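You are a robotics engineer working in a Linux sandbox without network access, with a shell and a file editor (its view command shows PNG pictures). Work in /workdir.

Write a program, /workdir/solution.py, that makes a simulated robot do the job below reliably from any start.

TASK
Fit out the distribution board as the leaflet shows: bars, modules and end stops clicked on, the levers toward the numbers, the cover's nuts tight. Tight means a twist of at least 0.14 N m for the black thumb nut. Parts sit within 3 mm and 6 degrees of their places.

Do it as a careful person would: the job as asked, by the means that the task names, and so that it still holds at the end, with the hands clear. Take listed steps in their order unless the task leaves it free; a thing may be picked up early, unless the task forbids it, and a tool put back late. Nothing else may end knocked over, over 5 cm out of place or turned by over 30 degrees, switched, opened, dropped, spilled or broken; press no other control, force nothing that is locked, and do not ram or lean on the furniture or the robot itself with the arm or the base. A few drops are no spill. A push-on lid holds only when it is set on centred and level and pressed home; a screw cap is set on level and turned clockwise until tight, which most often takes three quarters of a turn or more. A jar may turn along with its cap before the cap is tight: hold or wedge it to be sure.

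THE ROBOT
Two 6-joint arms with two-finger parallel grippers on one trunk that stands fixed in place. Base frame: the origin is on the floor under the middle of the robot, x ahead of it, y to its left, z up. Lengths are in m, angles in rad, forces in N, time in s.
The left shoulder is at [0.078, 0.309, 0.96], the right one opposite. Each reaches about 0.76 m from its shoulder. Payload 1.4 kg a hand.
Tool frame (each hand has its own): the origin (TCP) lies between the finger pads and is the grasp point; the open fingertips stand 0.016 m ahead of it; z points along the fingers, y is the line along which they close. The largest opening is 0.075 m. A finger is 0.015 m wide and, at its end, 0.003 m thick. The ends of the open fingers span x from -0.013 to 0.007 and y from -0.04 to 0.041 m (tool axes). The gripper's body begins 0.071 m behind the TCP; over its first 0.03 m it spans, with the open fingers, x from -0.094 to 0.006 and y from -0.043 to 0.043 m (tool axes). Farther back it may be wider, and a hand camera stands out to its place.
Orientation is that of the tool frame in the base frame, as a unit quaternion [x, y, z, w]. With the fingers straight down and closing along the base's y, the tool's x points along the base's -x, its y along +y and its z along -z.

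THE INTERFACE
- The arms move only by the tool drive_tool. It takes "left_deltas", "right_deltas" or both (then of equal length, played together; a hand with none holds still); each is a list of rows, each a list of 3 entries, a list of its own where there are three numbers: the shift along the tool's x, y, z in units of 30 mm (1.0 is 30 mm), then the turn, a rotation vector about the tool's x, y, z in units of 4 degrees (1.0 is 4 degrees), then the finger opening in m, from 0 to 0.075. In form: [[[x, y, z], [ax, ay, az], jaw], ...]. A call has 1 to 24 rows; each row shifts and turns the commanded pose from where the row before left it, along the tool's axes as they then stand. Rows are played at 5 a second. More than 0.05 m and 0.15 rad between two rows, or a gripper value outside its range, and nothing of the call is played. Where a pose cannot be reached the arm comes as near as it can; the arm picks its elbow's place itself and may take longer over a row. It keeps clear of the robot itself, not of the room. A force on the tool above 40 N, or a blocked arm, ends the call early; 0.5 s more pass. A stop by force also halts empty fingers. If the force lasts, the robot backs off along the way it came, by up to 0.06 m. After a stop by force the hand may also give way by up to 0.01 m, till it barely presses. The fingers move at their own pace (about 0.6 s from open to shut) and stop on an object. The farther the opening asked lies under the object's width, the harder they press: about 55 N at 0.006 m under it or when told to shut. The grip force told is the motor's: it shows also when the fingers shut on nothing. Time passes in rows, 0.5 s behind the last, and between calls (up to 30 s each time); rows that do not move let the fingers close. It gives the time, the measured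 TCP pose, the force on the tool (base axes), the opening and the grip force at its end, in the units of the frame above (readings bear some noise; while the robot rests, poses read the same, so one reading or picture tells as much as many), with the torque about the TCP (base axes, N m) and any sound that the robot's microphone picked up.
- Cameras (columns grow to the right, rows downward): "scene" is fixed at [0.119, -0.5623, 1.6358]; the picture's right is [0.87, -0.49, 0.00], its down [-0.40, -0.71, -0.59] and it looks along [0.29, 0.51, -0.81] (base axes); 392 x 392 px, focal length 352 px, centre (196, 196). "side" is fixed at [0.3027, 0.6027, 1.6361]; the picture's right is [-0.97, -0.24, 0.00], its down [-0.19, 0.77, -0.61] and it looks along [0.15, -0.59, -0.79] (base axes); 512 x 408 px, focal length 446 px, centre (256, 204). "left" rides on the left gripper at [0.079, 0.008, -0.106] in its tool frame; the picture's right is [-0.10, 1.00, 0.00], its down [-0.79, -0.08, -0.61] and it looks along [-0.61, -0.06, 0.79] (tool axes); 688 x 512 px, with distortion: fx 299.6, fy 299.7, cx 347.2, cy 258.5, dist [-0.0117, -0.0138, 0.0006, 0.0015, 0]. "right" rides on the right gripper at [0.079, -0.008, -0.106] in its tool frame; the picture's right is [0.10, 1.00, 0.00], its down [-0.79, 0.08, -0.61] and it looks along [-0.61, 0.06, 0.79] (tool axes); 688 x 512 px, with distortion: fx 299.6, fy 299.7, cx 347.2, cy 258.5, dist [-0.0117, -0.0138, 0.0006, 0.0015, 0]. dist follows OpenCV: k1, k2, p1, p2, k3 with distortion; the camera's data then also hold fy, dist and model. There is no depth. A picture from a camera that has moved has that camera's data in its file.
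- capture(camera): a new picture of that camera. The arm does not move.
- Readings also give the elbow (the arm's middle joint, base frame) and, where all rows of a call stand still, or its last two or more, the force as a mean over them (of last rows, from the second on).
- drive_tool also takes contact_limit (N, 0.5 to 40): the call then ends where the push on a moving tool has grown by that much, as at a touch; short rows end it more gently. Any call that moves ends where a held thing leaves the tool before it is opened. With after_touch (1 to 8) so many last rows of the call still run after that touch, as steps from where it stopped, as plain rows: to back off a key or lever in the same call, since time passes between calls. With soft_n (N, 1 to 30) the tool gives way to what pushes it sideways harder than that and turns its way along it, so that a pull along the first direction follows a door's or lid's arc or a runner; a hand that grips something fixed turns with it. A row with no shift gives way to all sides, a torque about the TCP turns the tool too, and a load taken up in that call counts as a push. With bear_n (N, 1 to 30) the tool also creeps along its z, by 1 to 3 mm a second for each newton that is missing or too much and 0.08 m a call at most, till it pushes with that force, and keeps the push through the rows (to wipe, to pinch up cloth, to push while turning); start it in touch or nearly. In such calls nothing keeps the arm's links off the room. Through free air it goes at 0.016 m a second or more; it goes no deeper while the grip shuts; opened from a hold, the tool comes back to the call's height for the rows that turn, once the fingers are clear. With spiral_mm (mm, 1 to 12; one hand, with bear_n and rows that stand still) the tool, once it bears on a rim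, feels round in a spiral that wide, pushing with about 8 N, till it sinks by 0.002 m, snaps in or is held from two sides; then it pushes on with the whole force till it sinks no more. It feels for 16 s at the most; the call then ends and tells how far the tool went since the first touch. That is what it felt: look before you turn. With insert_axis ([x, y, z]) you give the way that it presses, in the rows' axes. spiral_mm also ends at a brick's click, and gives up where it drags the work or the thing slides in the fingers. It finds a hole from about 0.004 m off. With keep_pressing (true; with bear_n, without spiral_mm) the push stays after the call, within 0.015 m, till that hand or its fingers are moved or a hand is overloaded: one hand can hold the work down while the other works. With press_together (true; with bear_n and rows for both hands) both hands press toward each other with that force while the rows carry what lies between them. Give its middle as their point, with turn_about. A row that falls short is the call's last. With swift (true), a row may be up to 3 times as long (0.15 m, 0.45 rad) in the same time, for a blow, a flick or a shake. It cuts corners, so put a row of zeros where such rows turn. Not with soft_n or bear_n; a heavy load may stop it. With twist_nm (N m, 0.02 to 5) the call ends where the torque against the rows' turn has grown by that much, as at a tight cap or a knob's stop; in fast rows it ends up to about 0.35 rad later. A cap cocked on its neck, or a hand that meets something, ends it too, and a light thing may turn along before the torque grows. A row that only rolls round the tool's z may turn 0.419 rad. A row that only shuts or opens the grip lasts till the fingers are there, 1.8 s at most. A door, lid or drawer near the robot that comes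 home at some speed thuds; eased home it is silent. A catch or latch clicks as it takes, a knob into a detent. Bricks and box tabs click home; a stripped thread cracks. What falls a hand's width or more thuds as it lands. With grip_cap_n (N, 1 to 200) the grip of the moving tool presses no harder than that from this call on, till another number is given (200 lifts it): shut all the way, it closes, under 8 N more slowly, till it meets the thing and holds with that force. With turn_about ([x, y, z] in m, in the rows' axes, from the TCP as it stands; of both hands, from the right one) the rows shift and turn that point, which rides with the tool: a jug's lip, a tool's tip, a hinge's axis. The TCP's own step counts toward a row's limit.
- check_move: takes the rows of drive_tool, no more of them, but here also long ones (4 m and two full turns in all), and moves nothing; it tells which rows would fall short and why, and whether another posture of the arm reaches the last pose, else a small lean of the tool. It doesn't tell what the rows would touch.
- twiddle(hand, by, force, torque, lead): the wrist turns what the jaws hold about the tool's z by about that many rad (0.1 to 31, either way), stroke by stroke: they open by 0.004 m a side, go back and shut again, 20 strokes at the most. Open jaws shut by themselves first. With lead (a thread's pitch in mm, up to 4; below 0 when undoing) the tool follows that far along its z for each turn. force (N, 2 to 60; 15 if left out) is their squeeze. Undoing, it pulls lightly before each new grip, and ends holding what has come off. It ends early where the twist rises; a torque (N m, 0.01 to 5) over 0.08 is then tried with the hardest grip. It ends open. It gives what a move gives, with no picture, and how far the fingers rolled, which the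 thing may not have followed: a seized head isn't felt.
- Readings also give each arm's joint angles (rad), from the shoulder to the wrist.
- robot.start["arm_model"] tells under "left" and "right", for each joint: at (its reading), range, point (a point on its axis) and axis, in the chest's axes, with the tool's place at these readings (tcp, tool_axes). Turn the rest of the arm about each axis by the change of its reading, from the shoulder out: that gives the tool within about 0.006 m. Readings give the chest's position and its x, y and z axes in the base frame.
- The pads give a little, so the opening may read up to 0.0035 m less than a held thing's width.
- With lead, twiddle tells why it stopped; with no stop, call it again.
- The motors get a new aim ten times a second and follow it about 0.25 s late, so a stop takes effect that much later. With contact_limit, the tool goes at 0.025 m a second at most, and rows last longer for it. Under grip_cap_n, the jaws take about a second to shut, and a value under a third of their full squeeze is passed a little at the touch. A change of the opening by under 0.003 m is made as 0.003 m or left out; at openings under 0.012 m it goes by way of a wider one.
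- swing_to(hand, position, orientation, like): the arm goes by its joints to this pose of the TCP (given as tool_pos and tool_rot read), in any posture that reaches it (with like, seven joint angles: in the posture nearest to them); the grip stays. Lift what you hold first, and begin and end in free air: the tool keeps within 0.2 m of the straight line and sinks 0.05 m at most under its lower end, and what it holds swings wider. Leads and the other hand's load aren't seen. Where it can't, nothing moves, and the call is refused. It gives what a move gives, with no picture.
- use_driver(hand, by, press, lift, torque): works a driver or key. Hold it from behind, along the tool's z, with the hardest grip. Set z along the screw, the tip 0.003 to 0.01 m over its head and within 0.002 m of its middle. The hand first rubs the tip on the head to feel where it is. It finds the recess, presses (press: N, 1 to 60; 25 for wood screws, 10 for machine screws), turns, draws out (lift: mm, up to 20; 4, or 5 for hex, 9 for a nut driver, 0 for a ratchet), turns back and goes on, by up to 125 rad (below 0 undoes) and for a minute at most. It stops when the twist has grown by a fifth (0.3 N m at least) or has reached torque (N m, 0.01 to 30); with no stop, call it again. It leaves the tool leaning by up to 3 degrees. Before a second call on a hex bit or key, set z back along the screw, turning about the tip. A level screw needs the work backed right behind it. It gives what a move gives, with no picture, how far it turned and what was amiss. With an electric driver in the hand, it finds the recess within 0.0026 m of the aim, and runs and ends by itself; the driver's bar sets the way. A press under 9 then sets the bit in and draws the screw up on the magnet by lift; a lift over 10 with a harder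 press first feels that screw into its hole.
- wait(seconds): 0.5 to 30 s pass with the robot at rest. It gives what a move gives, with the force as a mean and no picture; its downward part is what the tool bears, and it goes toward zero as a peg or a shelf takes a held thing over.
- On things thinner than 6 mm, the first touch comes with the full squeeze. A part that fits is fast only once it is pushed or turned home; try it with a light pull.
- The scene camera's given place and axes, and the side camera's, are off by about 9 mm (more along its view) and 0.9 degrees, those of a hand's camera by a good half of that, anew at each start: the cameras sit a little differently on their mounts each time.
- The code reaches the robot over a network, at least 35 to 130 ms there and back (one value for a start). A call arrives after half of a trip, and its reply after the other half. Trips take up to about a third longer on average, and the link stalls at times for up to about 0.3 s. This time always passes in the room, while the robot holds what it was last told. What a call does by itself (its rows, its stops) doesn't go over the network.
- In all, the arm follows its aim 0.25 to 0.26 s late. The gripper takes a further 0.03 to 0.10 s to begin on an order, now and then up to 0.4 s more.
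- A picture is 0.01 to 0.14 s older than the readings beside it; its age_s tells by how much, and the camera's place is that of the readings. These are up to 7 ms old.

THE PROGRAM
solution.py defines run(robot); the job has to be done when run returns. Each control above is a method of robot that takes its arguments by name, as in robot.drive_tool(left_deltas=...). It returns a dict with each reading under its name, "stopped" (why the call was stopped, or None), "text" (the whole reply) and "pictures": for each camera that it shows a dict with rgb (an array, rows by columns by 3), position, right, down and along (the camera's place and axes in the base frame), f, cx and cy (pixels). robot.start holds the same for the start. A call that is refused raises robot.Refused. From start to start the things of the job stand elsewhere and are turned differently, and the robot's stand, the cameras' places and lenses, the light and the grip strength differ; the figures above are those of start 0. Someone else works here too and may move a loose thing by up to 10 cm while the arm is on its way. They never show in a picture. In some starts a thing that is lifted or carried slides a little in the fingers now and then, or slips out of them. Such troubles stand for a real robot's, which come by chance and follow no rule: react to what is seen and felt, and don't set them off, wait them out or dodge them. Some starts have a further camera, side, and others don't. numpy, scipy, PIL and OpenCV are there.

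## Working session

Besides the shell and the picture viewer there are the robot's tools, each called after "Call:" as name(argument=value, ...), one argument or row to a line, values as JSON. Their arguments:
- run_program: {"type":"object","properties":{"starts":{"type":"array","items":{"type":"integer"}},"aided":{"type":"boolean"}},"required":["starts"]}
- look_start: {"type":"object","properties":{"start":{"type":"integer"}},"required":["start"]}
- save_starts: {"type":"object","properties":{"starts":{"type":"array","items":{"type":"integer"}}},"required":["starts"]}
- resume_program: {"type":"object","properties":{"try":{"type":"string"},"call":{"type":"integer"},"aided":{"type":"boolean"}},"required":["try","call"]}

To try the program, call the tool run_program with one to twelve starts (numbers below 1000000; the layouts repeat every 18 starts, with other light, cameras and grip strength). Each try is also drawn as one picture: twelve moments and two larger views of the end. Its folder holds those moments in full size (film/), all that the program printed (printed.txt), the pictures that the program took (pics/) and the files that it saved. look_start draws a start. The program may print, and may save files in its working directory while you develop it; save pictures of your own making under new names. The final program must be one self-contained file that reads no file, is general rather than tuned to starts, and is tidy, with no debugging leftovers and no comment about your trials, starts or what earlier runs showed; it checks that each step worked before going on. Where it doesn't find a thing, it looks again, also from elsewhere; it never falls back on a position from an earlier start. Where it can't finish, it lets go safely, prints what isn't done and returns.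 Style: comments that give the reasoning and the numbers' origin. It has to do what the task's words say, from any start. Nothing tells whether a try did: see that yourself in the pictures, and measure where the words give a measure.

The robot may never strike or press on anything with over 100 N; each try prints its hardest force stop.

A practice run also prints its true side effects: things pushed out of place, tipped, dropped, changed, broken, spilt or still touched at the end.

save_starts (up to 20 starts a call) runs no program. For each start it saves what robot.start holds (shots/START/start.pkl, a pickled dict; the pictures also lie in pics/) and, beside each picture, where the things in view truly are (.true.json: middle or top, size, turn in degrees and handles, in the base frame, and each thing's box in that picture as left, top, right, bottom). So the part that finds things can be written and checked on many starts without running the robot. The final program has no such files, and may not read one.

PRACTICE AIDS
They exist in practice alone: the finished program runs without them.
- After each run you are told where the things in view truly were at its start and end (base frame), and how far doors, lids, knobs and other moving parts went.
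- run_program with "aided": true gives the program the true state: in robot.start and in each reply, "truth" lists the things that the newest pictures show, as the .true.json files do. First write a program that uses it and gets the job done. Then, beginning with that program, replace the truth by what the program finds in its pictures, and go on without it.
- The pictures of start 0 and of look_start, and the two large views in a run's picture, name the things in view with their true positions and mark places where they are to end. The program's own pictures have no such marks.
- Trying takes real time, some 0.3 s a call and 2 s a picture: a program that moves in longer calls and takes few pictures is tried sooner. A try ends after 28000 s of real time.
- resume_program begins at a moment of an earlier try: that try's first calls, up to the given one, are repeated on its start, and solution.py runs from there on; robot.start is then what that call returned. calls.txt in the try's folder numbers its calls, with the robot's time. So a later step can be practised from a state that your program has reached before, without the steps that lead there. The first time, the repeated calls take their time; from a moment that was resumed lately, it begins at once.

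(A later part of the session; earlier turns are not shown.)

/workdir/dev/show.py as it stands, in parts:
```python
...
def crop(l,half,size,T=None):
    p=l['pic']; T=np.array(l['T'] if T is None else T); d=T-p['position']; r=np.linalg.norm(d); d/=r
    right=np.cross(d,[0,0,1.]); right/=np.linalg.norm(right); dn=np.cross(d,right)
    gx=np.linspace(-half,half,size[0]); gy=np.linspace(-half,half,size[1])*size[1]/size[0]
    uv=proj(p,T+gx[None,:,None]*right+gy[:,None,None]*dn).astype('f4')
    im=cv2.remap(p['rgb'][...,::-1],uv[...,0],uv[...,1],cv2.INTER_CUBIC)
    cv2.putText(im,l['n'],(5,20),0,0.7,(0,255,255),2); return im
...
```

Call:
run_program(
  starts=[132,133,134,135,136,137,138,139,140,141,142,143],
  aided=false,
)

```text
start 132: the program ran to its end; ended at 1859 s after 1051 calls; force stops 0; side effects: none; picture: runs/054_start132/film.png
truly, at the start (base frame, m): black cable entry middle [0.449, 0.359, 0.751], turned -178.0 degrees; black cable entry middle [0.599, -0.262, 0.751], turned 146.0 degrees; copper busbar middle [0.435, 0.017, 0.748], turned -75.0 degrees; board cover middle [0.676, 0.019, 0.771], turned 83.0 degrees; wide red main switch middle [0.669, 0.294, 0.758], turned -98.0 degrees; wide black leakage breaker middle [0.701, -0.225, 0.758], turned 17.0 degrees; yellow band breaker middle [0.583, 0.211, 0.778], turned -82.0 degrees; blue band breaker middle [0.398, 0.244, 0.778], turned -90.0 degrees; blue band breaker middle [0.591, -0.174, 0.778], turned -97.0 degrees; red band breaker middle [0.451, -0.184, 0.778], turned -83.0 degrees; green band breaker middle [0.516, 0.254, 0.778], turned -88.0 degrees; red band breaker middle [0.427, 0.205, 0.778], turned -83.0 degrees; green band breaker middle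 [0.423, -0.235, 0.778], turned -97.0 degrees; plain blank module middle [0.319, -0.117, 0.749], turned -159.0 degrees; grey end stop middle [0.449, 0.455, 0.745], turned -9.0 degrees; black thumb nut middle [0.339, 0.35, 0.747], turned 158.0 degrees
truly, at the end (base frame, m): black cable entry middle [0.407, 0.07, 0.755], turned 90.0 degrees; black cable entry middle [0.407, -0.05, 0.755], turned -90.0 degrees; copper busbar middle [0.448, -0.016, 0.796], turned 90.0 degrees; board cover middle [0.486, 0.01, 0.797], turned 90.0 degrees; wide red main switch middle [0.485, 0.1, 0.785], turned -90.0 degrees; wide black leakage breaker middle [0.485, 0.064, 0.785], turned -90.0 degrees; yellow band breaker middle [0.485, 0.037, 0.785], turned -90.0 degrees; blue band breaker middle [0.485, 0.019, 0.785], turned -90.0 degrees; blue band breaker middle [0.485, 0.001, 0.785], turned -90.0 degrees; red band breaker middle [0.485, -0.017, 0.785], turned -90.0 degrees; green band breaker middle [0.485, -0.071, 0.785], turned -90.0 degrees; red band breaker middle [0.485, -0.053, 0.785], turned -90.0 degrees; green band breaker middle [0.485, -0.035, 0.785], turned -90.0 degrees; plain blank module middle [0.485, -0.089, 0.782], turned -90.0 degrees; grey end stop middle [0.485, 0.123, 0.767], turned -90.0 degrees; black thumb nut middle [0.485, 0.143, 0.817], turned 130.0 degrees

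start 133: the program ran to its end; ended at 1885 s after 1139 calls; force stops 0; side effects: none; picture: runs/054_start133/film.png
truly, at the start (base frame, m): black cable entry middle [0.53, 0.2, 0.751], turned 167.0 degrees; black cable entry middle [0.359, -0.371, 0.751], turned 172.0 degrees; copper busbar middle [0.35, -0.04, 0.755], turned -90.0 degrees; board cover middle [0.678, -0.04, 0.771], turned -90.0 degrees; wide red main switch middle [0.698, 0.206, 0.758], turned 36.0 degrees; wide black leakage breaker middle [0.499, -0.393, 0.758], turned -100.0 degrees; yellow band breaker middle [0.534, 0.149, 0.778], turned -107.0 degrees; blue band breaker middle [0.428, 0.248, 0.778], turned -58.0 degrees; blue band breaker middle [0.558, -0.313, 0.778], turned -81.0 degrees; red band breaker middle [0.409, -0.245, 0.778], turned -89.0 degrees; green band breaker middle [0.57, 0.244, 0.778], turned -97.0 degrees; red band breaker middle [0.416, 0.175, 0.778], turned -95.0 degrees; green band breaker middle [0.353, -0.298, 0.778], turned -103.0 degrees; plain blank module middle [0.547, -0.264, 0.749], turned 0.0 degrees; grey end stop middle [0.514, 0.326, 0.745], turned -78.0 degrees; black thumb nut middle [0.349, 0.23, 0.747], turned 37.0 degrees
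truly, at the end (base frame, m): black cable entry middle [0.407, 0.02, 0.755], turned 90.0 degrees; black cable entry middle [0.407, -0.1, 0.755], turned -90.0 degrees; copper busbar middle [0.449, -0.068, 0.796], turned -90.0 degrees; board cover middle [0.486, -0.041, 0.797], turned -90.0 degrees; wide red main switch middle [0.485, 0.05, 0.785], turned -90.0 degrees; wide black leakage breaker middle [0.485, 0.014, 0.785], turned -90.0 degrees; yellow band breaker middle [0.485, -0.013, 0.785], turned -90.0 degrees; blue band breaker middle [0.485, -0.031, 0.785], turned -90.0 degrees; blue band breaker middle [0.485, -0.049, 0.785], turned -90.0 degrees; red band breaker middle [0.485, -0.067, 0.785], turned -90.0 degrees; green band breaker middle [0.485, -0.121, 0.785], turned -90.0 degrees; red band breaker middle [0.485, -0.103, 0.785], turned -90.0 degrees; green band breaker middle [0.485, -0.085, 0.785], turned -90.0 degrees; plain blank module middle [0.485, -0.139, 0.782], turned -90.0 degrees; grey end stop middle [0.485, 0.073, 0.767], turned 90.0 degrees; black thumb nut middle [0.485, 0.093, 0.817], turned -17.0 degrees

start 134: the program ran to its end; ended at 1797 s after 1063 calls; force stops 0; side effects: none; picture: runs/054_start134/film.png
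truly, at the start (base frame, m): black cable entry middle [0.441, 0.386, 0.751], turned -167.0 degrees; black cable entry middle [0.72, -0.318, 0.751], turned -52.0 degrees; copper busbar middle [0.444, -0.032, 0.748], turned 90.0 degrees; board cover middle [0.689, 0.05, 0.771], turned 91.0 degrees; wide red main switch middle [0.631, 0.365, 0.758], turned 56.0 degrees; wide black leakage breaker middle [0.719, -0.206, 0.758], turned 60.0 degrees; yellow band breaker middle [0.536, 0.158, 0.778], turned -78.0 degrees; blue band breaker middle [0.394, 0.251, 0.778], turned -114.0 degrees; blue band breaker middle [0.59, -0.296, 0.778], turned -89.0 degrees; red band breaker middle [0.426, -0.248, 0.778], turned -84.0 degrees; green band breaker middle [0.515, 0.207, 0.778], turned -89.0 degrees; red band breaker middle [0.393, 0.174, 0.778], turned -65.0 degrees; green band breaker middle [0.479, -0.336, 0.778], turned -72.0 degrees; plain blank module middle [0.605, -0.223, 0.749], turned 152.0 degrees; grey end stop middle [0.491, 0.278, 0.745], turned 16.0 degrees; black thumb nut middle [0.75, 0.234, 0.747], turned 170.0 degrees
truly, at the end (base frame, m): black cable entry middle [0.407, 0.02, 0.755], turned 90.0 degrees; black cable entry middle [0.407, -0.1, 0.755], turned 90.0 degrees; copper busbar middle [0.448, -0.067, 0.796], turned 90.0 degrees; board cover middle [0.485, -0.04, 0.797], turned 90.0 degrees; wide red main switch middle [0.485, 0.05, 0.785], turned -90.0 degrees; wide black leakage breaker middle [0.485, 0.014, 0.785], turned -90.0 degrees; yellow band breaker middle [0.485, -0.013, 0.785], turned -90.0 degrees; blue band breaker middle [0.485, -0.031, 0.785], turned -90.0 degrees; blue band breaker middle [0.485, -0.049, 0.785], turned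 -90.0 degrees; red band breaker middle [0.485, -0.067, 0.785], turned -90.0 degrees; green band breaker middle [0.485, -0.121, 0.785], turned -90.0 degrees; red band breaker middle [0.485, -0.103, 0.785], turned -90.0 degrees; green band breaker middle [0.485, -0.085, 0.785], turned -90.0 degrees; plain blank module middle [0.485, -0.139, 0.782], turned -90.0 degrees; grey end stop middle [0.485, 0.073, 0.767], turned -91.0 degrees; black thumb nut middle [0.485, 0.093, 0.817], turned 134.0 degrees

start 135: the program ran to its end; ended at 1712 s after 998 calls; force stops 0; side effects: none; picture: runs/054_start135/film.png
truly, at the start (base frame, m): black cable entry middle [0.324, 0.104, 0.751], turned -179.0 degrees; black cable entry middle [0.337, -0.346, 0.751], turned 68.0 degrees; copper busbar middle [0.52, -0.102, 0.75], turned -90.0 degrees; board cover middle [0.679, -0.026, 0.771], turned -96.0 degrees; wide red main switch middle [0.398, 0.391, 0.758], turned 157.0 degrees; wide black leakage breaker middle [0.541, -0.375, 0.758], turned -133.0 degrees; yellow band breaker middle [0.531, 0.167, 0.778], turned -98.0 degrees; blue band breaker middle [0.39, 0.226, 0.778], turned -111.0 degrees; blue band breaker middle [0.545, -0.29, 0.778], turned -89.0 degrees; red band breaker middle [0.345, -0.221, 0.778], turned -68.0 degrees; green band breaker middle [0.513, 0.239, 0.778], turned -74.0 degrees; red band breaker middle [0.36, 0.151, 0.778], turned -82.0 degrees; green band breaker middle [0.432, -0.28, 0.778], turned -89.0 degrees; plain blank module middle [0.648, -0.237, 0.749], turned 152.0 degrees; grey end stop middle [0.691, 0.183, 0.745], turned -100.0 degrees; black thumb nut middle [0.596, 0.32, 0.747], turned 115.0 degrees
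truly, at the end (base frame, m): black cable entry middle [0.407, 0.02, 0.755], turned 90.0 degrees; black cable entry middle [0.407, -0.1, 0.755], turned -90.0 degrees; copper busbar middle [0.448, -0.067, 0.796], turned -90.0 degrees; board cover middle [0.486, -0.04, 0.797], turned -90.0 degrees; wide red main switch middle [0.485, 0.05, 0.785], turned -90.0 degrees; wide black leakage breaker middle [0.485, 0.014, 0.785], turned -90.0 degrees; yellow band breaker middle [0.485, -0.013, 0.785], turned -90.0 degrees; blue band breaker middle [0.485, -0.031, 0.785], turned -90.0 degrees; blue band breaker middle [0.485, -0.049, 0.785], turned -90.0 degrees; red band breaker middle [0.485, -0.067, 0.785], turned -90.0 degrees; green band breaker middle [0.485, -0.121, 0.785], turned -90.0 degrees; red band breaker middle [0.485, -0.103, 0.785], turned -90.0 degrees; green band breaker middle [0.485, -0.085, 0.785], turned -90.0 degrees; plain blank module middle [0.485, -0.139, 0.782], turned -90.0 degrees; grey end stop middle [0.485, 0.073, 0.767], turned 90.0 degrees; black thumb nut middle [0.485, 0.093, 0.817], turned 92.0 degrees

start 136: the program ran to its end; ended at 1885 s after 1089 calls; force stops 0; side effects: none; picture: runs/054_start136/film.png
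truly, at the start (base frame, m): black cable entry middle [0.539, 0.339, 0.751], turned -157.0 degrees; black cable entry middle [0.39, -0.407, 0.751], turned 16.0 degrees; copper busbar middle [0.385, 0.003, 0.75], turned 74.0 degrees; board cover middle [0.675, -0.031, 0.771], turned -92.0 degrees; wide red main switch middle [0.412, 0.317, 0.758], turned -144.0 degrees; wide black leakage breaker middle [0.668, -0.305, 0.758], turned 89.0 degrees; yellow band breaker middle [0.577, 0.149, 0.778], turned -88.0 degrees; blue band breaker middle [0.439, 0.221, 0.778], turned -78.0 degrees; blue band breaker middle [0.533, -0.293, 0.778], turned -90.0 degrees; red band breaker middle [0.377, -0.224, 0.778], turned -102.0 degrees; green band breaker middle [0.587, 0.235, 0.778], turned -65.0 degrees; red band breaker middle [0.42, 0.144, 0.778], turned -91.0 degrees; green band breaker middle [0.365, -0.321, 0.778], turned -118.0 degrees; plain blank module middle [0.582, -0.382, 0.775], turned -101.0 degrees; grey end stop middle [0.708, 0.269, 0.745], turned -76.0 degrees; black thumb nut middle [0.298, 0.146, 0.747], turned -84.0 degrees
truly, at the end (base frame, m): black cable entry middle [0.407, 0.02, 0.755], turned 90.0 degrees; black cable entry middle [0.407, -0.101, 0.755], turned 90.0 degrees; copper busbar middle [0.448, -0.066, 0.796], turned -90.0 degrees; board cover middle [0.486, -0.04, 0.797], turned -90.0 degrees; wide red main switch middle [0.485, 0.05, 0.785], turned -90.0 degrees; wide black leakage breaker middle [0.485, 0.014, 0.785], turned -90.0 degrees; yellow band breaker middle [0.485, -0.013, 0.785], turned -90.0 degrees; blue band breaker middle [0.485, -0.031, 0.785], turned -90.0 degrees; blue band breaker middle [0.485, -0.049,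 0.785], turned -90.0 degrees; red band breaker middle [0.485, -0.067, 0.785], turned -90.0 degrees; green band breaker middle [0.485, -0.121, 0.785], turned -91.0 degrees; red band breaker middle [0.485, -0.103, 0.785], turned -90.0 degrees; green band breaker middle [0.485, -0.085, 0.785], turned -90.0 degrees; plain blank module middle [0.485, -0.139, 0.782], turned -90.0 degrees; grey end stop middle [0.485, 0.073, 0.767], turned 90.0 degrees; black thumb nut middle [0.485, 0.093, 0.817], turned -117.0 degrees

start 137: the program ran to its end; ended at 1685 s after 1026 calls; force stops 0; side effects: none; picture: runs/054_start137/film.png
truly, at the start (base frame, m): black cable entry middle [0.698, 0.19, 0.751], turned 124.0 degrees; black cable entry middle [0.478, -0.363, 0.751], turned 86.0 degrees; copper busbar middle [0.35, -0.04, 0.755], turned -90.0 degrees; board cover middle [0.67, -0.038, 0.771], turned -89.0 degrees; wide red main switch middle [0.326, 0.3, 0.758], turned -175.0 degrees; wide black leakage breaker middle [0.61, -0.351, 0.758], turned 119.0 degrees; yellow band breaker middle [0.536, 0.161, 0.778], turned -108.0 degrees; blue band breaker middle [0.405, 0.203, 0.778], turned -80.0 degrees; blue band breaker middle [0.573, -0.289, 0.778], turned -91.0 degrees; red band breaker middle [0.425, -0.238, 0.778], turned -83.0 degrees; green band breaker middle [0.527, 0.243, 0.778], turned -94.0 degrees; red band breaker middle [0.416, 0.151, 0.778], turned -100.0 degrees; green band breaker middle [0.444, -0.291, 0.778], turned -95.0 degrees; plain blank module middle [0.334, -0.331, 0.749], turned -134.0 degrees; grey end stop middle [0.423, 0.363, 0.745], turned 1.0 degrees; black thumb nut middle [0.493, 0.342, 0.747],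 turned -53.0 degrees
truly, at the end (base frame, m): black cable entry middle [0.407, 0.02, 0.755], turned 90.0 degrees; black cable entry middle [0.407, -0.1, 0.755], turned -90.0 degrees; copper busbar middle [0.449, -0.068, 0.796], turned -90.0 degrees; board cover middle [0.486, -0.04, 0.797], turned -90.0 degrees; wide red main switch middle [0.485, 0.05, 0.785], turned -90.0 degrees; wide black leakage breaker middle [0.485, 0.014, 0.785], turned -90.0 degrees; yellow band breaker middle [0.485, -0.013, 0.785], turned -90.0 degrees; blue band breaker middle [0.485, -0.031, 0.785], turned -90.0 degrees; blue band breaker middle [0.485, -0.049, 0.785], turned -90.0 degrees; red band breaker middle [0.485, -0.067, 0.785], turned -90.0 degrees; green band breaker middle [0.485, -0.121, 0.785], turned -90.0 degrees; red band breaker middle [0.485, -0.103, 0.785], turned -89.0 degrees; green band breaker middle [0.485, -0.085, 0.785], turned -90.0 degrees; plain blank module middle [0.485, -0.139, 0.782], turned -90.0 degrees; grey end stop middle [0.485, 0.073, 0.767], turned 90.0 degrees; black thumb nut middle [0.485, 0.093, 0.817], turned -83.0 degrees

start 138: the program ran to its end; ended at 1925 s after 1178 calls; force stops 0; side effects: none; picture: runs/054_start138/film.png
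truly, at the start (base frame, m): black cable entry middle [0.417, 0.271, 0.751], turned 177.0 degrees; black cable entry middle [0.707, -0.274, 0.751], turned -149.0 degrees; copper busbar middle [0.35, -0.04, 0.755], turned -90.0 degrees; board cover middle [0.668, -0.031, 0.771], turned -86.0 degrees; wide red main switch middle [0.309, 0.291, 0.758], turned -9.0 degrees; wide black leakage breaker middle [0.391, -0.381, 0.758], turned -51.0 degrees; yellow band breaker middle [0.538, 0.168, 0.778], turned -84.0 degrees; blue band breaker middle [0.428, 0.219, 0.778], turned -105.0 degrees; blue band breaker middle [0.546, -0.233, 0.778], turned -68.0 degrees; red band breaker middle [0.446, -0.247, 0.778], turned -93.0 degrees; green band breaker middle [0.555, 0.226, 0.778], turned -99.0 degrees; red band breaker middle [0.426, 0.161, 0.778], turned -88.0 degrees; green band breaker middle [0.444, -0.284, 0.778], turned -87.0 degrees; plain blank module middle [0.558, -0.331, 0.749], turned -52.0 degrees; grey end stop middle [0.678, 0.309, 0.745], turned 100.0 degrees; black thumb nut middle [0.356, 0.204, 0.747], turned 12.0 degrees
truly, at the end (base frame, m): black cable entry middle [0.407, 0.02, 0.755], turned -90.0 degrees; black cable entry middle [0.407, -0.101, 0.755], turned -90.0 degrees; copper busbar middle [0.448, -0.068, 0.796], turned -90.0 degrees; board cover middle [0.486, -0.04, 0.797], turned -90.0 degrees; wide red main switch middle [0.485, 0.05, 0.785], turned -90.0 degrees; wide black leakage breaker middle [0.485, 0.014, 0.785], turned -90.0 degrees; yellow band breaker middle [0.485, -0.013, 0.785], turned -90.0 degrees; blue band breaker middle [0.485, -0.031, 0.785], turned -90.0 degrees; blue band breaker middle [0.485, -0.049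, 0.785], turned -90.0 degrees; red band breaker middle [0.485, -0.067, 0.785], turned -90.0 degrees; green band breaker middle [0.485, -0.121, 0.785], turned -90.0 degrees; red band breaker middle [0.485, -0.103, 0.785], turned -90.0 degrees; green band breaker middle [0.485, -0.085, 0.785], turned -90.0 degrees; plain blank module middle [0.485, -0.139, 0.782], turned -90.0 degrees; grey end stop middle [0.485, 0.073, 0.767], turned -92.0 degrees; black thumb nut middle [0.485, 0.093, 0.817], turned -23.0 degrees

start 139: the program ran to its end; ended at 1915 s after 1073 calls; force stops 0; side effects: none; picture: runs/054_start139/film.png
truly, at the start (base frame, m): black cable entry middle [0.629, 0.179, 0.751], turned 105.0 degrees; black cable entry middle [0.647, -0.359, 0.751], turned 116.0 degrees; copper busbar middle [0.437, 0.124, 0.743], turned -180.0 degrees; board cover middle [0.678, -0.04, 0.771], turned -90.0 degrees; wide red main switch middle [0.713, 0.192, 0.758], turned 18.0 degrees; wide black leakage breaker middle [0.51, -0.357, 0.758], turned 155.0 degrees; yellow band breaker middle [0.534, 0.157, 0.778], turned -86.0 degrees; blue band breaker middle [0.393, 0.217, 0.778], turned -99.0 degrees; blue band breaker middle [0.532, -0.268, 0.778], turned -95.0 degrees; red band breaker middle [0.414, -0.213, 0.778], turned -93.0 degrees; green band breaker middle [0.522, 0.244, 0.778], turned -85.0 degrees; red band breaker middle [0.404, 0.151, 0.778], turned -74.0 degrees; green band breaker middle [0.428, -0.29, 0.778], turned -92.0 degrees; plain blank module middle [0.603, -0.264, 0.775], turned 1.0 degrees; grey end stop middle [0.527, 0.352, 0.745], turned -33.0 degrees; black thumb nut middle [0.606, 0.324, 0.747],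 turned -135.0 degrees
truly, at the end (base frame, m): black cable entry middle [0.407, 0.019, 0.755], turned 90.0 degrees; black cable entry middle [0.407, -0.1, 0.755], turned 90.0 degrees; copper busbar middle [0.449, -0.068, 0.796], turned 90.0 degrees; board cover middle [0.486, -0.04, 0.797], turned -90.0 degrees; wide red main switch middle [0.485, 0.05, 0.785], turned -90.0 degrees; wide black leakage breaker middle [0.485, 0.014, 0.785], turned -90.0 degrees; yellow band breaker middle [0.485, -0.013, 0.785], turned -90.0 degrees; blue band breaker middle [0.485, -0.031, 0.785], turned -90.0 degrees; blue band breaker middle [0.485, -0.049, 0.785], turned -90.0 degrees; red band breaker middle [0.485, -0.067, 0.785], turned -90.0 degrees; green band breaker middle [0.485, -0.121, 0.785], turned -90.0 degrees; red band breaker middle [0.485, -0.103, 0.785], turned -90.0 degrees; green band breaker middle [0.485, -0.085, 0.785], turned -90.0 degrees; plain blank module middle [0.485, -0.139, 0.782], turned 90.0 degrees; grey end stop middle [0.485, -0.153, 0.767], turned 90.0 degrees; black thumb nut middle [0.485, 0.093, 0.817], turned -172.0 degrees

start 140: the program ran to its end; ended at 1762 s after 1029 calls; force stops 0; side effects: none; picture: runs/054_start140/film.png
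truly, at the start (base frame, m): black cable entry middle [0.35, 0.311, 0.751], turned 126.0 degrees; black cable entry middle [0.535, -0.368, 0.751], turned -76.0 degrees; copper busbar middle [0.3, -0.081, 0.743], turned -95.0 degrees; board cover middle [0.67, -0.051, 0.771], turned -88.0 degrees; wide red main switch middle [0.535, 0.374, 0.758], turned -7.0 degrees; wide black leakage breaker middle [0.658, -0.353, 0.758], turned 0.0 degrees; yellow band breaker middle [0.547, 0.14, 0.778], turned -102.0 degrees; blue band breaker middle [0.397, 0.247, 0.778], turned -111.0 degrees; blue band breaker middle [0.544, -0.29, 0.778], turned -94.0 degrees; red band breaker middle [0.408, -0.211, 0.778], turned -100.0 degrees; green band breaker middle [0.547, 0.209, 0.778], turned -103.0 degrees; red band breaker middle [0.435, 0.163, 0.778], turned -73.0 degrees; green band breaker middle [0.443, -0.276, 0.778], turned -66.0 degrees; plain blank module middle [0.545, -0.235, 0.775], turned -92.0 degrees; grey end stop middle [0.637, 0.199, 0.745], turned -122.0 degrees; black thumb nut middle [0.439, 0.397, 0.747], turned 118.0 degrees
truly, at the end (base frame, m): black cable entry middle [0.407, 0.02, 0.755], turned 90.0 degrees; black cable entry middle [0.407, -0.1, 0.755], turned 90.0 degrees; copper busbar middle [0.448, -0.068, 0.796], turned 90.0 degrees; board cover middle [0.486, -0.041, 0.797], turned -90.0 degrees; wide red main switch middle [0.485, 0.05, 0.785], turned -90.0 degrees; wide black leakage breaker middle [0.485, 0.014, 0.785], turned -90.0 degrees; yellow band breaker middle [0.485, -0.013, 0.785], turned -90.0 degrees; blue band breaker middle [0.485, -0.031, 0.785], turned -90.0 degrees; blue band breaker middle [0.485, -0.049, 0.785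], turned -90.0 degrees; red band breaker middle [0.485, -0.067, 0.785], turned -90.0 degrees; green band breaker middle [0.485, -0.121, 0.785], turned -90.0 degrees; red band breaker middle [0.485, -0.103, 0.785], turned -90.0 degrees; green band breaker middle [0.485, -0.085, 0.785], turned -90.0 degrees; plain blank module middle [0.485, -0.139, 0.782], turned -90.0 degrees; grey end stop middle [0.485, 0.073, 0.767], turned -90.0 degrees; black thumb nut middle [0.485, 0.093, 0.817], turned 93.0 degrees

start 141: the program ran to its end; ended at 1758 s after 1052 calls; force stops 0; side effects: none; picture: runs/054_start141/film.png
truly, at the start (base frame, m): black cable entry middle [0.524, 0.325, 0.751], turned -3.0 degrees; black cable entry middle [0.659, -0.326, 0.751], turned 147.0 degrees; copper busbar middle [0.35, 0.01, 0.755], turned -90.0 degrees; board cover middle [0.67, 0.026, 0.771], turned -86.0 degrees; wide red main switch middle [0.703, 0.251, 0.758], turned -23.0 degrees; wide black leakage breaker middle [0.573, -0.285, 0.758], turned 112.0 degrees; yellow band breaker middle [0.549, 0.221, 0.778], turned -94.0 degrees; blue band breaker middle [0.444, 0.271, 0.778], turned -91.0 degrees; blue band breaker middle [0.647, -0.19, 0.778], turned -73.0 degrees; red band breaker middle [0.368, -0.187, 0.778], turned -93.0 degrees; green band breaker middle [0.547, 0.28, 0.778], turned -106.0 degrees; red band breaker middle [0.445, 0.216, 0.778], turned -76.0 degrees; green band breaker middle [0.5, -0.208, 0.778], turned -96.0 degrees; plain blank module middle [0.441, -0.344, 0.749], turned 177.0 degrees; grey end stop middle [0.556, 0.385, 0.745], turned 114.0 degrees; black thumb nut middle [0.385, 0.323, 0.747], turned 81.0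 degrees
truly, at the end (base frame, m): black cable entry middle [0.407, 0.07, 0.755], turned -90.0 degrees; black cable entry middle [0.407, -0.05, 0.755], turned -90.0 degrees; copper busbar middle [0.448, -0.017, 0.796], turned -90.0 degrees; board cover middle [0.486, 0.01, 0.797], turned -90.0 degrees; wide red main switch middle [0.485, 0.1, 0.785], turned -90.0 degrees; wide black leakage breaker middle [0.485, 0.064, 0.785], turned -90.0 degrees; yellow band breaker middle [0.485, 0.037, 0.785], turned -90.0 degrees; blue band breaker middle [0.485, 0.019, 0.785], turned -90.0 degrees; blue band breaker middle [0.485, 0.001, 0.785], turned -90.0 degrees; red band breaker middle [0.485, -0.017, 0.785], turned -90.0 degrees; green band breaker middle [0.485, -0.071, 0.785], turned -90.0 degrees; red band breaker middle [0.485, -0.053, 0.785], turned -90.0 degrees; green band breaker middle [0.485, -0.035, 0.785], turned -90.0 degrees; plain blank module middle [0.485, -0.089, 0.782], turned -90.0 degrees; grey end stop middle [0.485, 0.123, 0.767], turned 90.0 degrees; black thumb nut middle [0.485, 0.143, 0.817], turned 42.0 degrees

start 142: the program ran to its end; ended at 1657 s after 952 calls; force stops 0; side effects: none; picture: runs/054_start142/film.png
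truly, at the start (base frame, m): black cable entry middle [0.696, 0.343, 0.751], turned -38.0 degrees; black cable entry middle [0.46, -0.254, 0.751], turned -107.0 degrees; copper busbar middle [0.35, 0.01, 0.755], turned -90.0 degrees; board cover middle [0.688, 0.011, 0.771], turned -90.0 degrees; wide red main switch middle [0.517, 0.393, 0.758], turned -176.0 degrees; wide black leakage breaker middle [0.575, -0.304, 0.758], turned -60.0 degrees; yellow band breaker middle [0.588, 0.189, 0.778], turned -96.0 degrees; blue band breaker middle [0.564, 0.298, 0.778], turned -93.0 degrees; blue band breaker middle [0.545, -0.24, 0.778], turned -89.0 degrees; red band breaker middle [0.425, -0.194, 0.778], turned -91.0 degrees; green band breaker middle [0.473, 0.251, 0.778], turned -105.0 degrees; red band breaker middle [0.412, 0.198, 0.778], turned -100.0 degrees; green band breaker middle [0.382, -0.264, 0.778], turned -90.0 degrees; plain blank module middle [0.527, -0.177, 0.749], turned 153.0 degrees; grey end stop middle [0.679, 0.224, 0.745], turned 99.0 degrees; black thumb nut middle [0.357, 0.326, 0.747], turned 121.0 degrees
truly, at the end (base frame, m): black cable entry middle [0.407, 0.07, 0.755], turned -90.0 degrees; black cable entry middle [0.407, -0.051, 0.755], turned -90.0 degrees; copper busbar middle [0.448, -0.018, 0.796], turned -90.0 degrees; board cover middle [0.485, 0.01, 0.797], turned -90.0 degrees; wide red main switch middle [0.485, 0.1, 0.785], turned -90.0 degrees; wide black leakage breaker middle [0.485, 0.064, 0.785], turned -91.0 degrees; yellow band breaker middle [0.485, 0.037, 0.785], turned -91.0 degrees; blue band breaker middle [0.485, 0.019, 0.785], turned -90.0 degrees; blue band breaker middle [0.485, 0.001, 0.785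], turned -90.0 degrees; red band breaker middle [0.485, -0.017, 0.785], turned -90.0 degrees; green band breaker middle [0.485, -0.071, 0.785], turned -90.0 degrees; red band breaker middle [0.485, -0.053, 0.785], turned -90.0 degrees; green band breaker middle [0.485, -0.035, 0.785], turned -90.0 degrees; plain blank module middle [0.485, -0.089, 0.782], turned -90.0 degrees; grey end stop middle [0.485, 0.123, 0.767], turned -90.0 degrees; black thumb nut middle [0.485, 0.143, 0.817], turned 101.0 degrees

start 143: the program ran to its end; ended at 1783 s after 1060 calls; force stops 0; side effects: none; picture: runs/054_start143/film.png
truly, at the start (base frame, m): black cable entry middle [0.343, 0.105, 0.751], turned -138.0 degrees; black cable entry middle [0.446, -0.351, 0.751], turned 168.0 degrees; copper busbar middle [0.523, 0.006, 0.749], turned -85.0 degrees; board cover middle [0.676, -0.031, 0.771], turned -89.0 degrees; wide red main switch middle [0.747, 0.276, 0.758], turned 58.0 degrees; wide black leakage breaker middle [0.744, -0.324, 0.758], turned -104.0 degrees; yellow band breaker middle [0.578, 0.16, 0.778], turned -72.0 degrees; blue band breaker middle [0.443, 0.252, 0.778], turned -103.0 degrees; blue band breaker middle [0.542, -0.336, 0.778], turned -88.0 degrees; red band breaker middle [0.477, -0.242, 0.778], turned -76.0 degrees; green band breaker middle [0.603, 0.225, 0.778], turned -110.0 degrees; red band breaker middle [0.405, 0.172, 0.778], turned -111.0 degrees; green band breaker middle [0.438, -0.29, 0.778], turned -88.0 degrees; plain blank module middle [0.342, -0.359, 0.749], turned -132.0 degrees; grey end stop middle [0.603, 0.346, 0.745], turned -31.0 degrees; black thumb nut middle [0.333, 0.331, 0.747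], turned -117.0 degrees
truly, at the end (base frame, m): black cable entry middle [0.407, 0.02, 0.755], turned -90.0 degrees; black cable entry middle [0.407, -0.1, 0.755], turned -90.0 degrees; copper busbar middle [0.448, -0.068, 0.796], turned 90.0 degrees; board cover middle [0.485, -0.041, 0.797], turned -90.0 degrees; wide red main switch middle [0.485, 0.05, 0.785], turned -90.0 degrees; wide black leakage breaker middle [0.485, 0.014, 0.785], turned -90.0 degrees; yellow band breaker middle [0.485, -0.013, 0.785], turned -89.0 degrees; blue band breaker middle [0.485, -0.031, 0.785], turned -90.0 degrees; blue band breaker middle [0.485, -0.049, 0.785], turned -90.0 degrees; red band breaker middle [0.485, -0.067, 0.785], turned -90.0 degrees; green band breaker middle [0.485, -0.121, 0.785], turned -90.0 degrees; red band breaker middle [0.485, -0.103, 0.785], turned -90.0 degrees; green band breaker middle [0.485, -0.085, 0.785], turned -90.0 degrees; plain blank module middle [0.485, -0.139, 0.782], turned -90.0 degrees; grey end stop middle [0.485, 0.073, 0.767], turned 90.0 degrees; black thumb nut middle [0.485, 0.093, 0.817], turned -137.0 degrees
```

```bash
cd /workdir && for d in runs/054_start*; do echo "$d $(grep -E '^(END|wall|GAVE|WATCH|Trace)' $d/log.txt | tr '\n' ' ')"; grep -E '^[a-z ]+: ' $d/log.txt | cut -c1-110 | sed 's/^/      /'; done | head -90; ls runs/054_start132 runs/054_start132/film | grep -v state | head -40
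```

```text
runs/054_start132 END t=1859 calls 1051 wall 2818 cpu 273 
      leakage breaker: the leakage breaker has slipped from the right hand
      cover: something is in the way of the cover
runs/054_start133 END t=1885 calls 1139 wall 2885 cpu 286 
      cable entry: the cable entry is not where it was
      main switch: the left arm cannot reach there
      cover: something is in the way of the cover
      thumb nut: something is in the way of the thumb nut
      thumb nut: something is in the way of the thumb nut
runs/054_start134 END t=1797 calls 1063 wall 2798 cpu 289 
      blank module: the blank module is not where it was
      end stop: the end stop is not where it was
runs/054_start135 END t=1712 calls 998 wall 2517 cpu 245 
      blue bar: the fingers do not get round the blue bar
      cover: something is in the way of the cover
      thumb nut: the fingers do not get round the nut
runs/054_start136 END t=1885 calls 1089 wall 2835 cpu 278 
      busbar: the busbar is not where it was
      busbar: the busbar is not where it was
      busbar: the busbar is not where it was
      busbar: the busbar is not where it was
runs/054_start137 END t=1685 calls 1026 wall 2474 cpu 219 
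runs/054_start138 END t=1925 calls 1178 wall 2907 cpu 291 
      cable entry: the cable entry does not go in
      cable entry: the cable entry is not where it was
runs/054_start139 END t=1915 calls 1073 wall 2928 cpu 296 
      cable entry: the cable entry is not where it was
      thumb nut: the fingers do not get round the nut
runs/054_start140 END t=1762 calls 1029 wall 2555 cpu 233 
      blue bar: the blue bar is not where it was
      main switch: no free way for the right arm
      main switch: the left arm fell short
      thumb nut: the fingers do not get round the nut
runs/054_start141 END t=1758 calls 1052 wall 2634 cpu 268 
      main switch: the main switch is not where it was
      yellow breaker: something is in the way of the yellow breaker
      cover: something is in the way of the cover
runs/054_start142 END t=1657 calls 952 wall 2433 cpu 225 
      end stop: the end stop is not where it was
      cover: something is in the way of the cover
runs/054_start143 END t=1783 calls 1060 wall 2731 cpu 275 
      blue bar: the jaws have missed the busbar
      leakage breaker: the fingers do not get round the leakage breaker
      blank module: the blank module is not where it was
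      cover: something is in the way of the cover
runs/054_start132:
calls.txt
film
film.png
log.txt
looks.pkl
moves.pkl
pics
printed.txt
solution.py

runs/054_start132/film:
00_0s.png
01_70s.png
02_136s.png
03_207s.png
04_293s.png
05_472s.png
06_646s.png
07_988s.png
08_1154s.png
09_1356s.png
10_1674s.png
11_1859s.png
```

```bash
cd /workdir && ls && ls backup && ls runs | tail -30 && wc -l src/*.py && cat solution.py | head -20
```

```text
backup
dev
final
lst.py
lst2.py
pics
runs
shots
solution.py
src
start0
tmp
up.py
src_01
src_02
src_03
src_04
src_05
src_06
src_07
src_08
src_09
050_start114
050_start115
050_start116
050_start117
050_start118
050_start119
052_start120
052_start121
052_start122
052_start123
052_start124
052_start125
052_start126
052_start127
052_start128
052_start129
052_start130
052_start131
054_start132
054_start133
054_start134
054_start135
054_start136
054_start137
054_start138
054_start139
054_start140
054_start141
054_start142
054_start143
   120 src/a_geom.py
   141 src/b_solids.py
   116 src/c_models.py
   307 src/d_vision.py
    91 src/e_kinematics.py
   113 src/f_calibration.py
   248 src/g_arm.py
   190 src/h_things.py
   329 src/i_scene.py
    72 src/j_routes.py
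    57 src/k_grasps.py
   377 src/l_plan.py
    13 src/m_seats.py
   445 src/n_actions.py
   193 src/o_job.py
  2812 total
import sys; sys.path.insert(0,'/workdir/dev'); import build; lib=build.load(); globals().update({k:v for k,v in vars(lib).items() if not k.startswith('__')})
lib.DEBUG=1
@logged
def run(robot): dev_run(robot,per_part=400)
```

```bash
cd /workdir && cat dev/final.py && ls runs/054_start132 runs/054_start132/film
```

```text
"""python dev/final.py : write the self-contained solution to final/solution.py"""
import re,sys,os,ast,builtins
sys.path.insert(0,'/workdir/dev'); import build
L=[l for l in build.source().split('\n') if not re.match(r'\s*if DEBUG\b',l) and not re.match(r'\s*(thing|again)\.score = score$',l)]
s='\n'.join(L); assert 'DEBUG' not in s
os.makedirs('/workdir/final',exist_ok=True); open('/workdir/final/solution.py','w').write(s)
tree=ast.parse(s); used={}; made=set(dir(builtins))
for n in ast.walk(tree):
    if isinstance(n,ast.Name): 
        if isinstance(n.ctx,ast.Load): used[n.id]=1
        else: made.add(n.id)
    elif isinstance(n,(ast.FunctionDef,ast.ClassDef)): made.add(n.name)
    elif isinstance(n,ast.arg): made.add(n.arg)
    elif isinstance(n,ast.alias): made.add((n.asname or n.name).split('.')[0])
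    elif isinstance(n,ast.ExceptHandler) and n.name: made.add(n.name)
attrs={n.attr for n in ast.walk(tree) if isinstance(n,ast.Attribute) and isinstance(n.ctx,ast.Load)}
print('lines',len(L),'undefined',set(used)-made)
print('unused',sorted(x for x in made-set(dir(builtins))-set(used)-attrs))
print('unused attrs',sorted({n.attr for n in ast.walk(tree) if isinstance(n,ast.Attribute) and isinstance(n.ctx,ast.Store)}-attrs))
for f in ast.walk(tree):
    if isinstance(f,ast.FunctionDef):
        st={n.id for n in ast.walk(f) if isinstance(n,ast.Name) and isinstance(n.ctx,ast.Store)}|{a.arg for a in f.args.args}; ld={n.id for n in ast.walk(f) if isinstance(n,ast.Name) and isinstance(n.ctx,ast.Load)}
        if st-ld-{'_','self'}: print('  local unused in',f.name,st-ld-{'_','self'})
print('long lines',[(i+1,len(l)) for i,l in enumerate(L) if len(l)>140])
runs/054_start132:
a107.state
a128.state
a136.state
a152.state
a162.state
a183.state
a195.state
a210.state
a225.state
a236.state
a248.state
a270.state
a280.state
a287.state
a29.state
a295.state
a309.state
a323.state
a329.state
a339.state
a354.state
a366.state
a372.state
a386.state
a40.state
a400.state
a410.state
a426.state
a436.state
a451.state
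a459.state
a461.state
a47.state
a474.state
a482.state
a488.state
a497.state
a508.state
a517.state
a523.state
a537.state
a551.state
a562.state
a568.state
a578.state
a59.state
a592.state
a605.state
a620.state
a626.state
a638.state
a651.state
a662.state
a678.state
a684.state
a696.state
a71.state
a710.state
a724.state
a737.state
a752.state
a767.state
a774.state
a781.state
a790.state
a805.state
a815.state
a83.state
a903.state
a915.state
a921.state
a93.state
a931.state
calls.txt
film
film.png
log.txt
looks.pkl
moves.pkl
p0.state
p1.state
p10.state
p11.state
p12.state
p13.state
p14.state
p15.state
p16.state
p17.state
p18.state
p19.state
p2.state
p20.state
p3.state
p4.state
p5.state
p6.state
p7.state
p8.state
p9.state
pics
printed.txt
solution.py

runs/054_start132/film:
00_0s.png
01_70s.png
02_136s.png
03_207s.png
04_293s.png
05_472s.png
06_646s.png
07_988s.png
08_1154s.png
09_1356s.png
10_1674s.png
11_1859s.png
```

```bash
cd /workdir && cp -r src backup/src_10 && python dev/final.py && python - <<'E'
from PIL import Image
import glob
ims=[]
for s in range(132,144):
    f=sorted(glob.glob(f'runs/054_start{s}/film/11_*.png'))[0]
    im=Image.open(f); print(s,im.size); ims.append(im)
im=Image.open('runs/054_start132/film.png'); print(im.size)
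E
```

```text
lines 2780 undefined set()
unused ['RED', '_', '__len__', 'run']
unused attrs []
  local unused in candidates {'score'}
long lines []
132 (640, 400)
133 (640, 400)
134 (640, 400)
135 (640, 400)
136 (640, 400)
137 (640, 400)
138 (640, 400)
139 (640, 400)
140 (640, 400)
141 (640, 400)
142 (640, 400)
143 (640, 400)
(1280, 1000)
```

View /workdir/runs/054_start132/film.png

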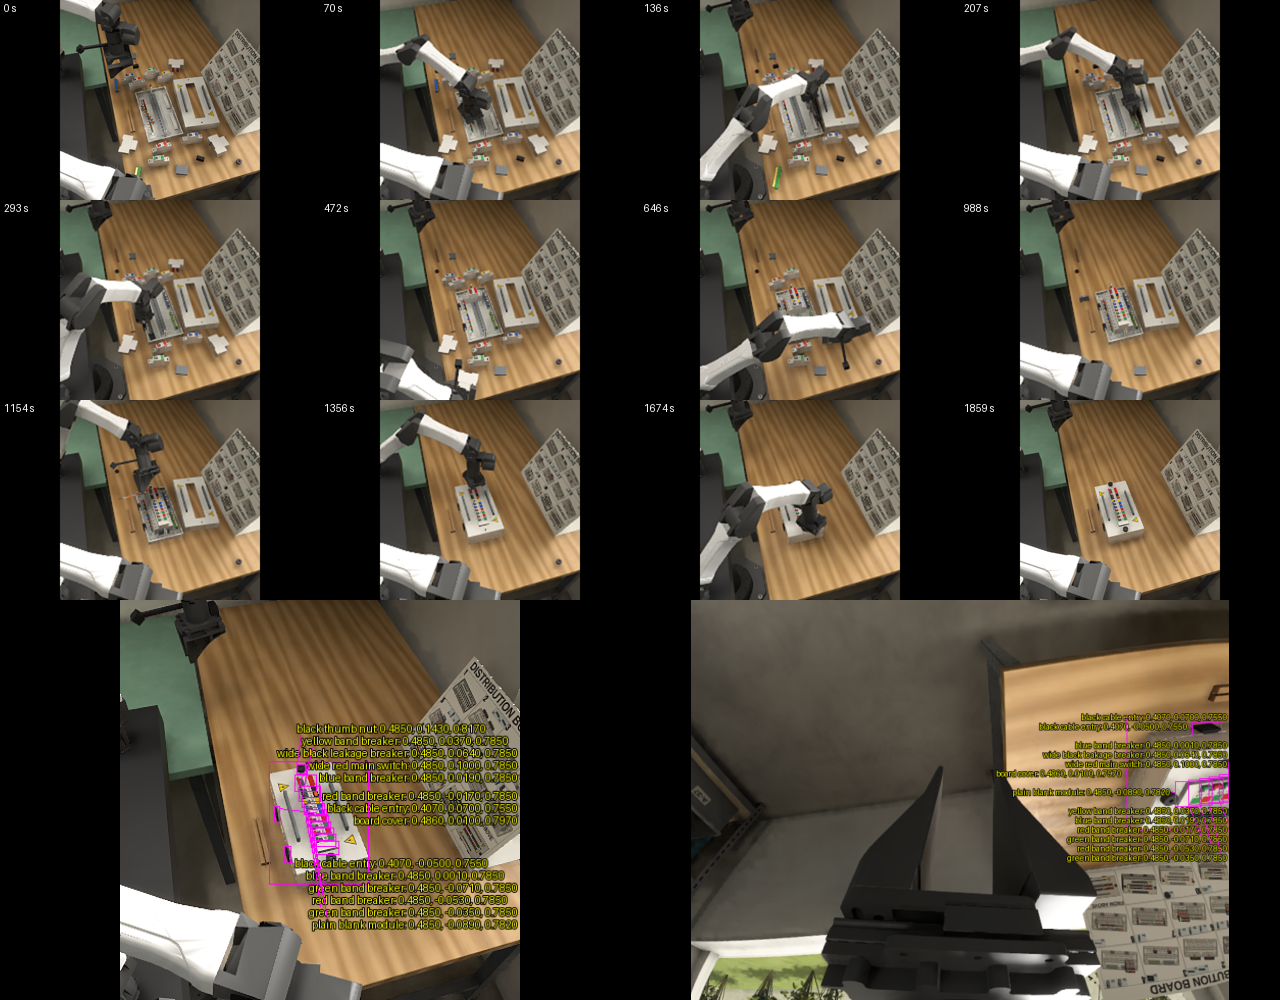

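```bash
cd /workdir && cat > tmp/ends.py <<'E'
import sys,glob
from PIL import Image, ImageDraw
pre=sys.argv[1]
ds=sorted(glob.glob(f'runs/{pre}_start*'))
W=Image.new('RGB',(4*400,((len(ds)+3)//4)*400))
for i,d in enumerate(ds):
    f=sorted(glob.glob(d+'/film/11_*.png'))[0]
    im=Image.open(f).convert('RGB').crop((120,0,520,400))
    ImageDraw.Draw(im).text((4,4),d.split('/')[-1],fill=(255,255,0))
    W.paste(im,((i%4)*400,(i//4)*400))
W.save('tmp/a.png')
E
python tmp/ends.py 054
```

```text
(no output)
```

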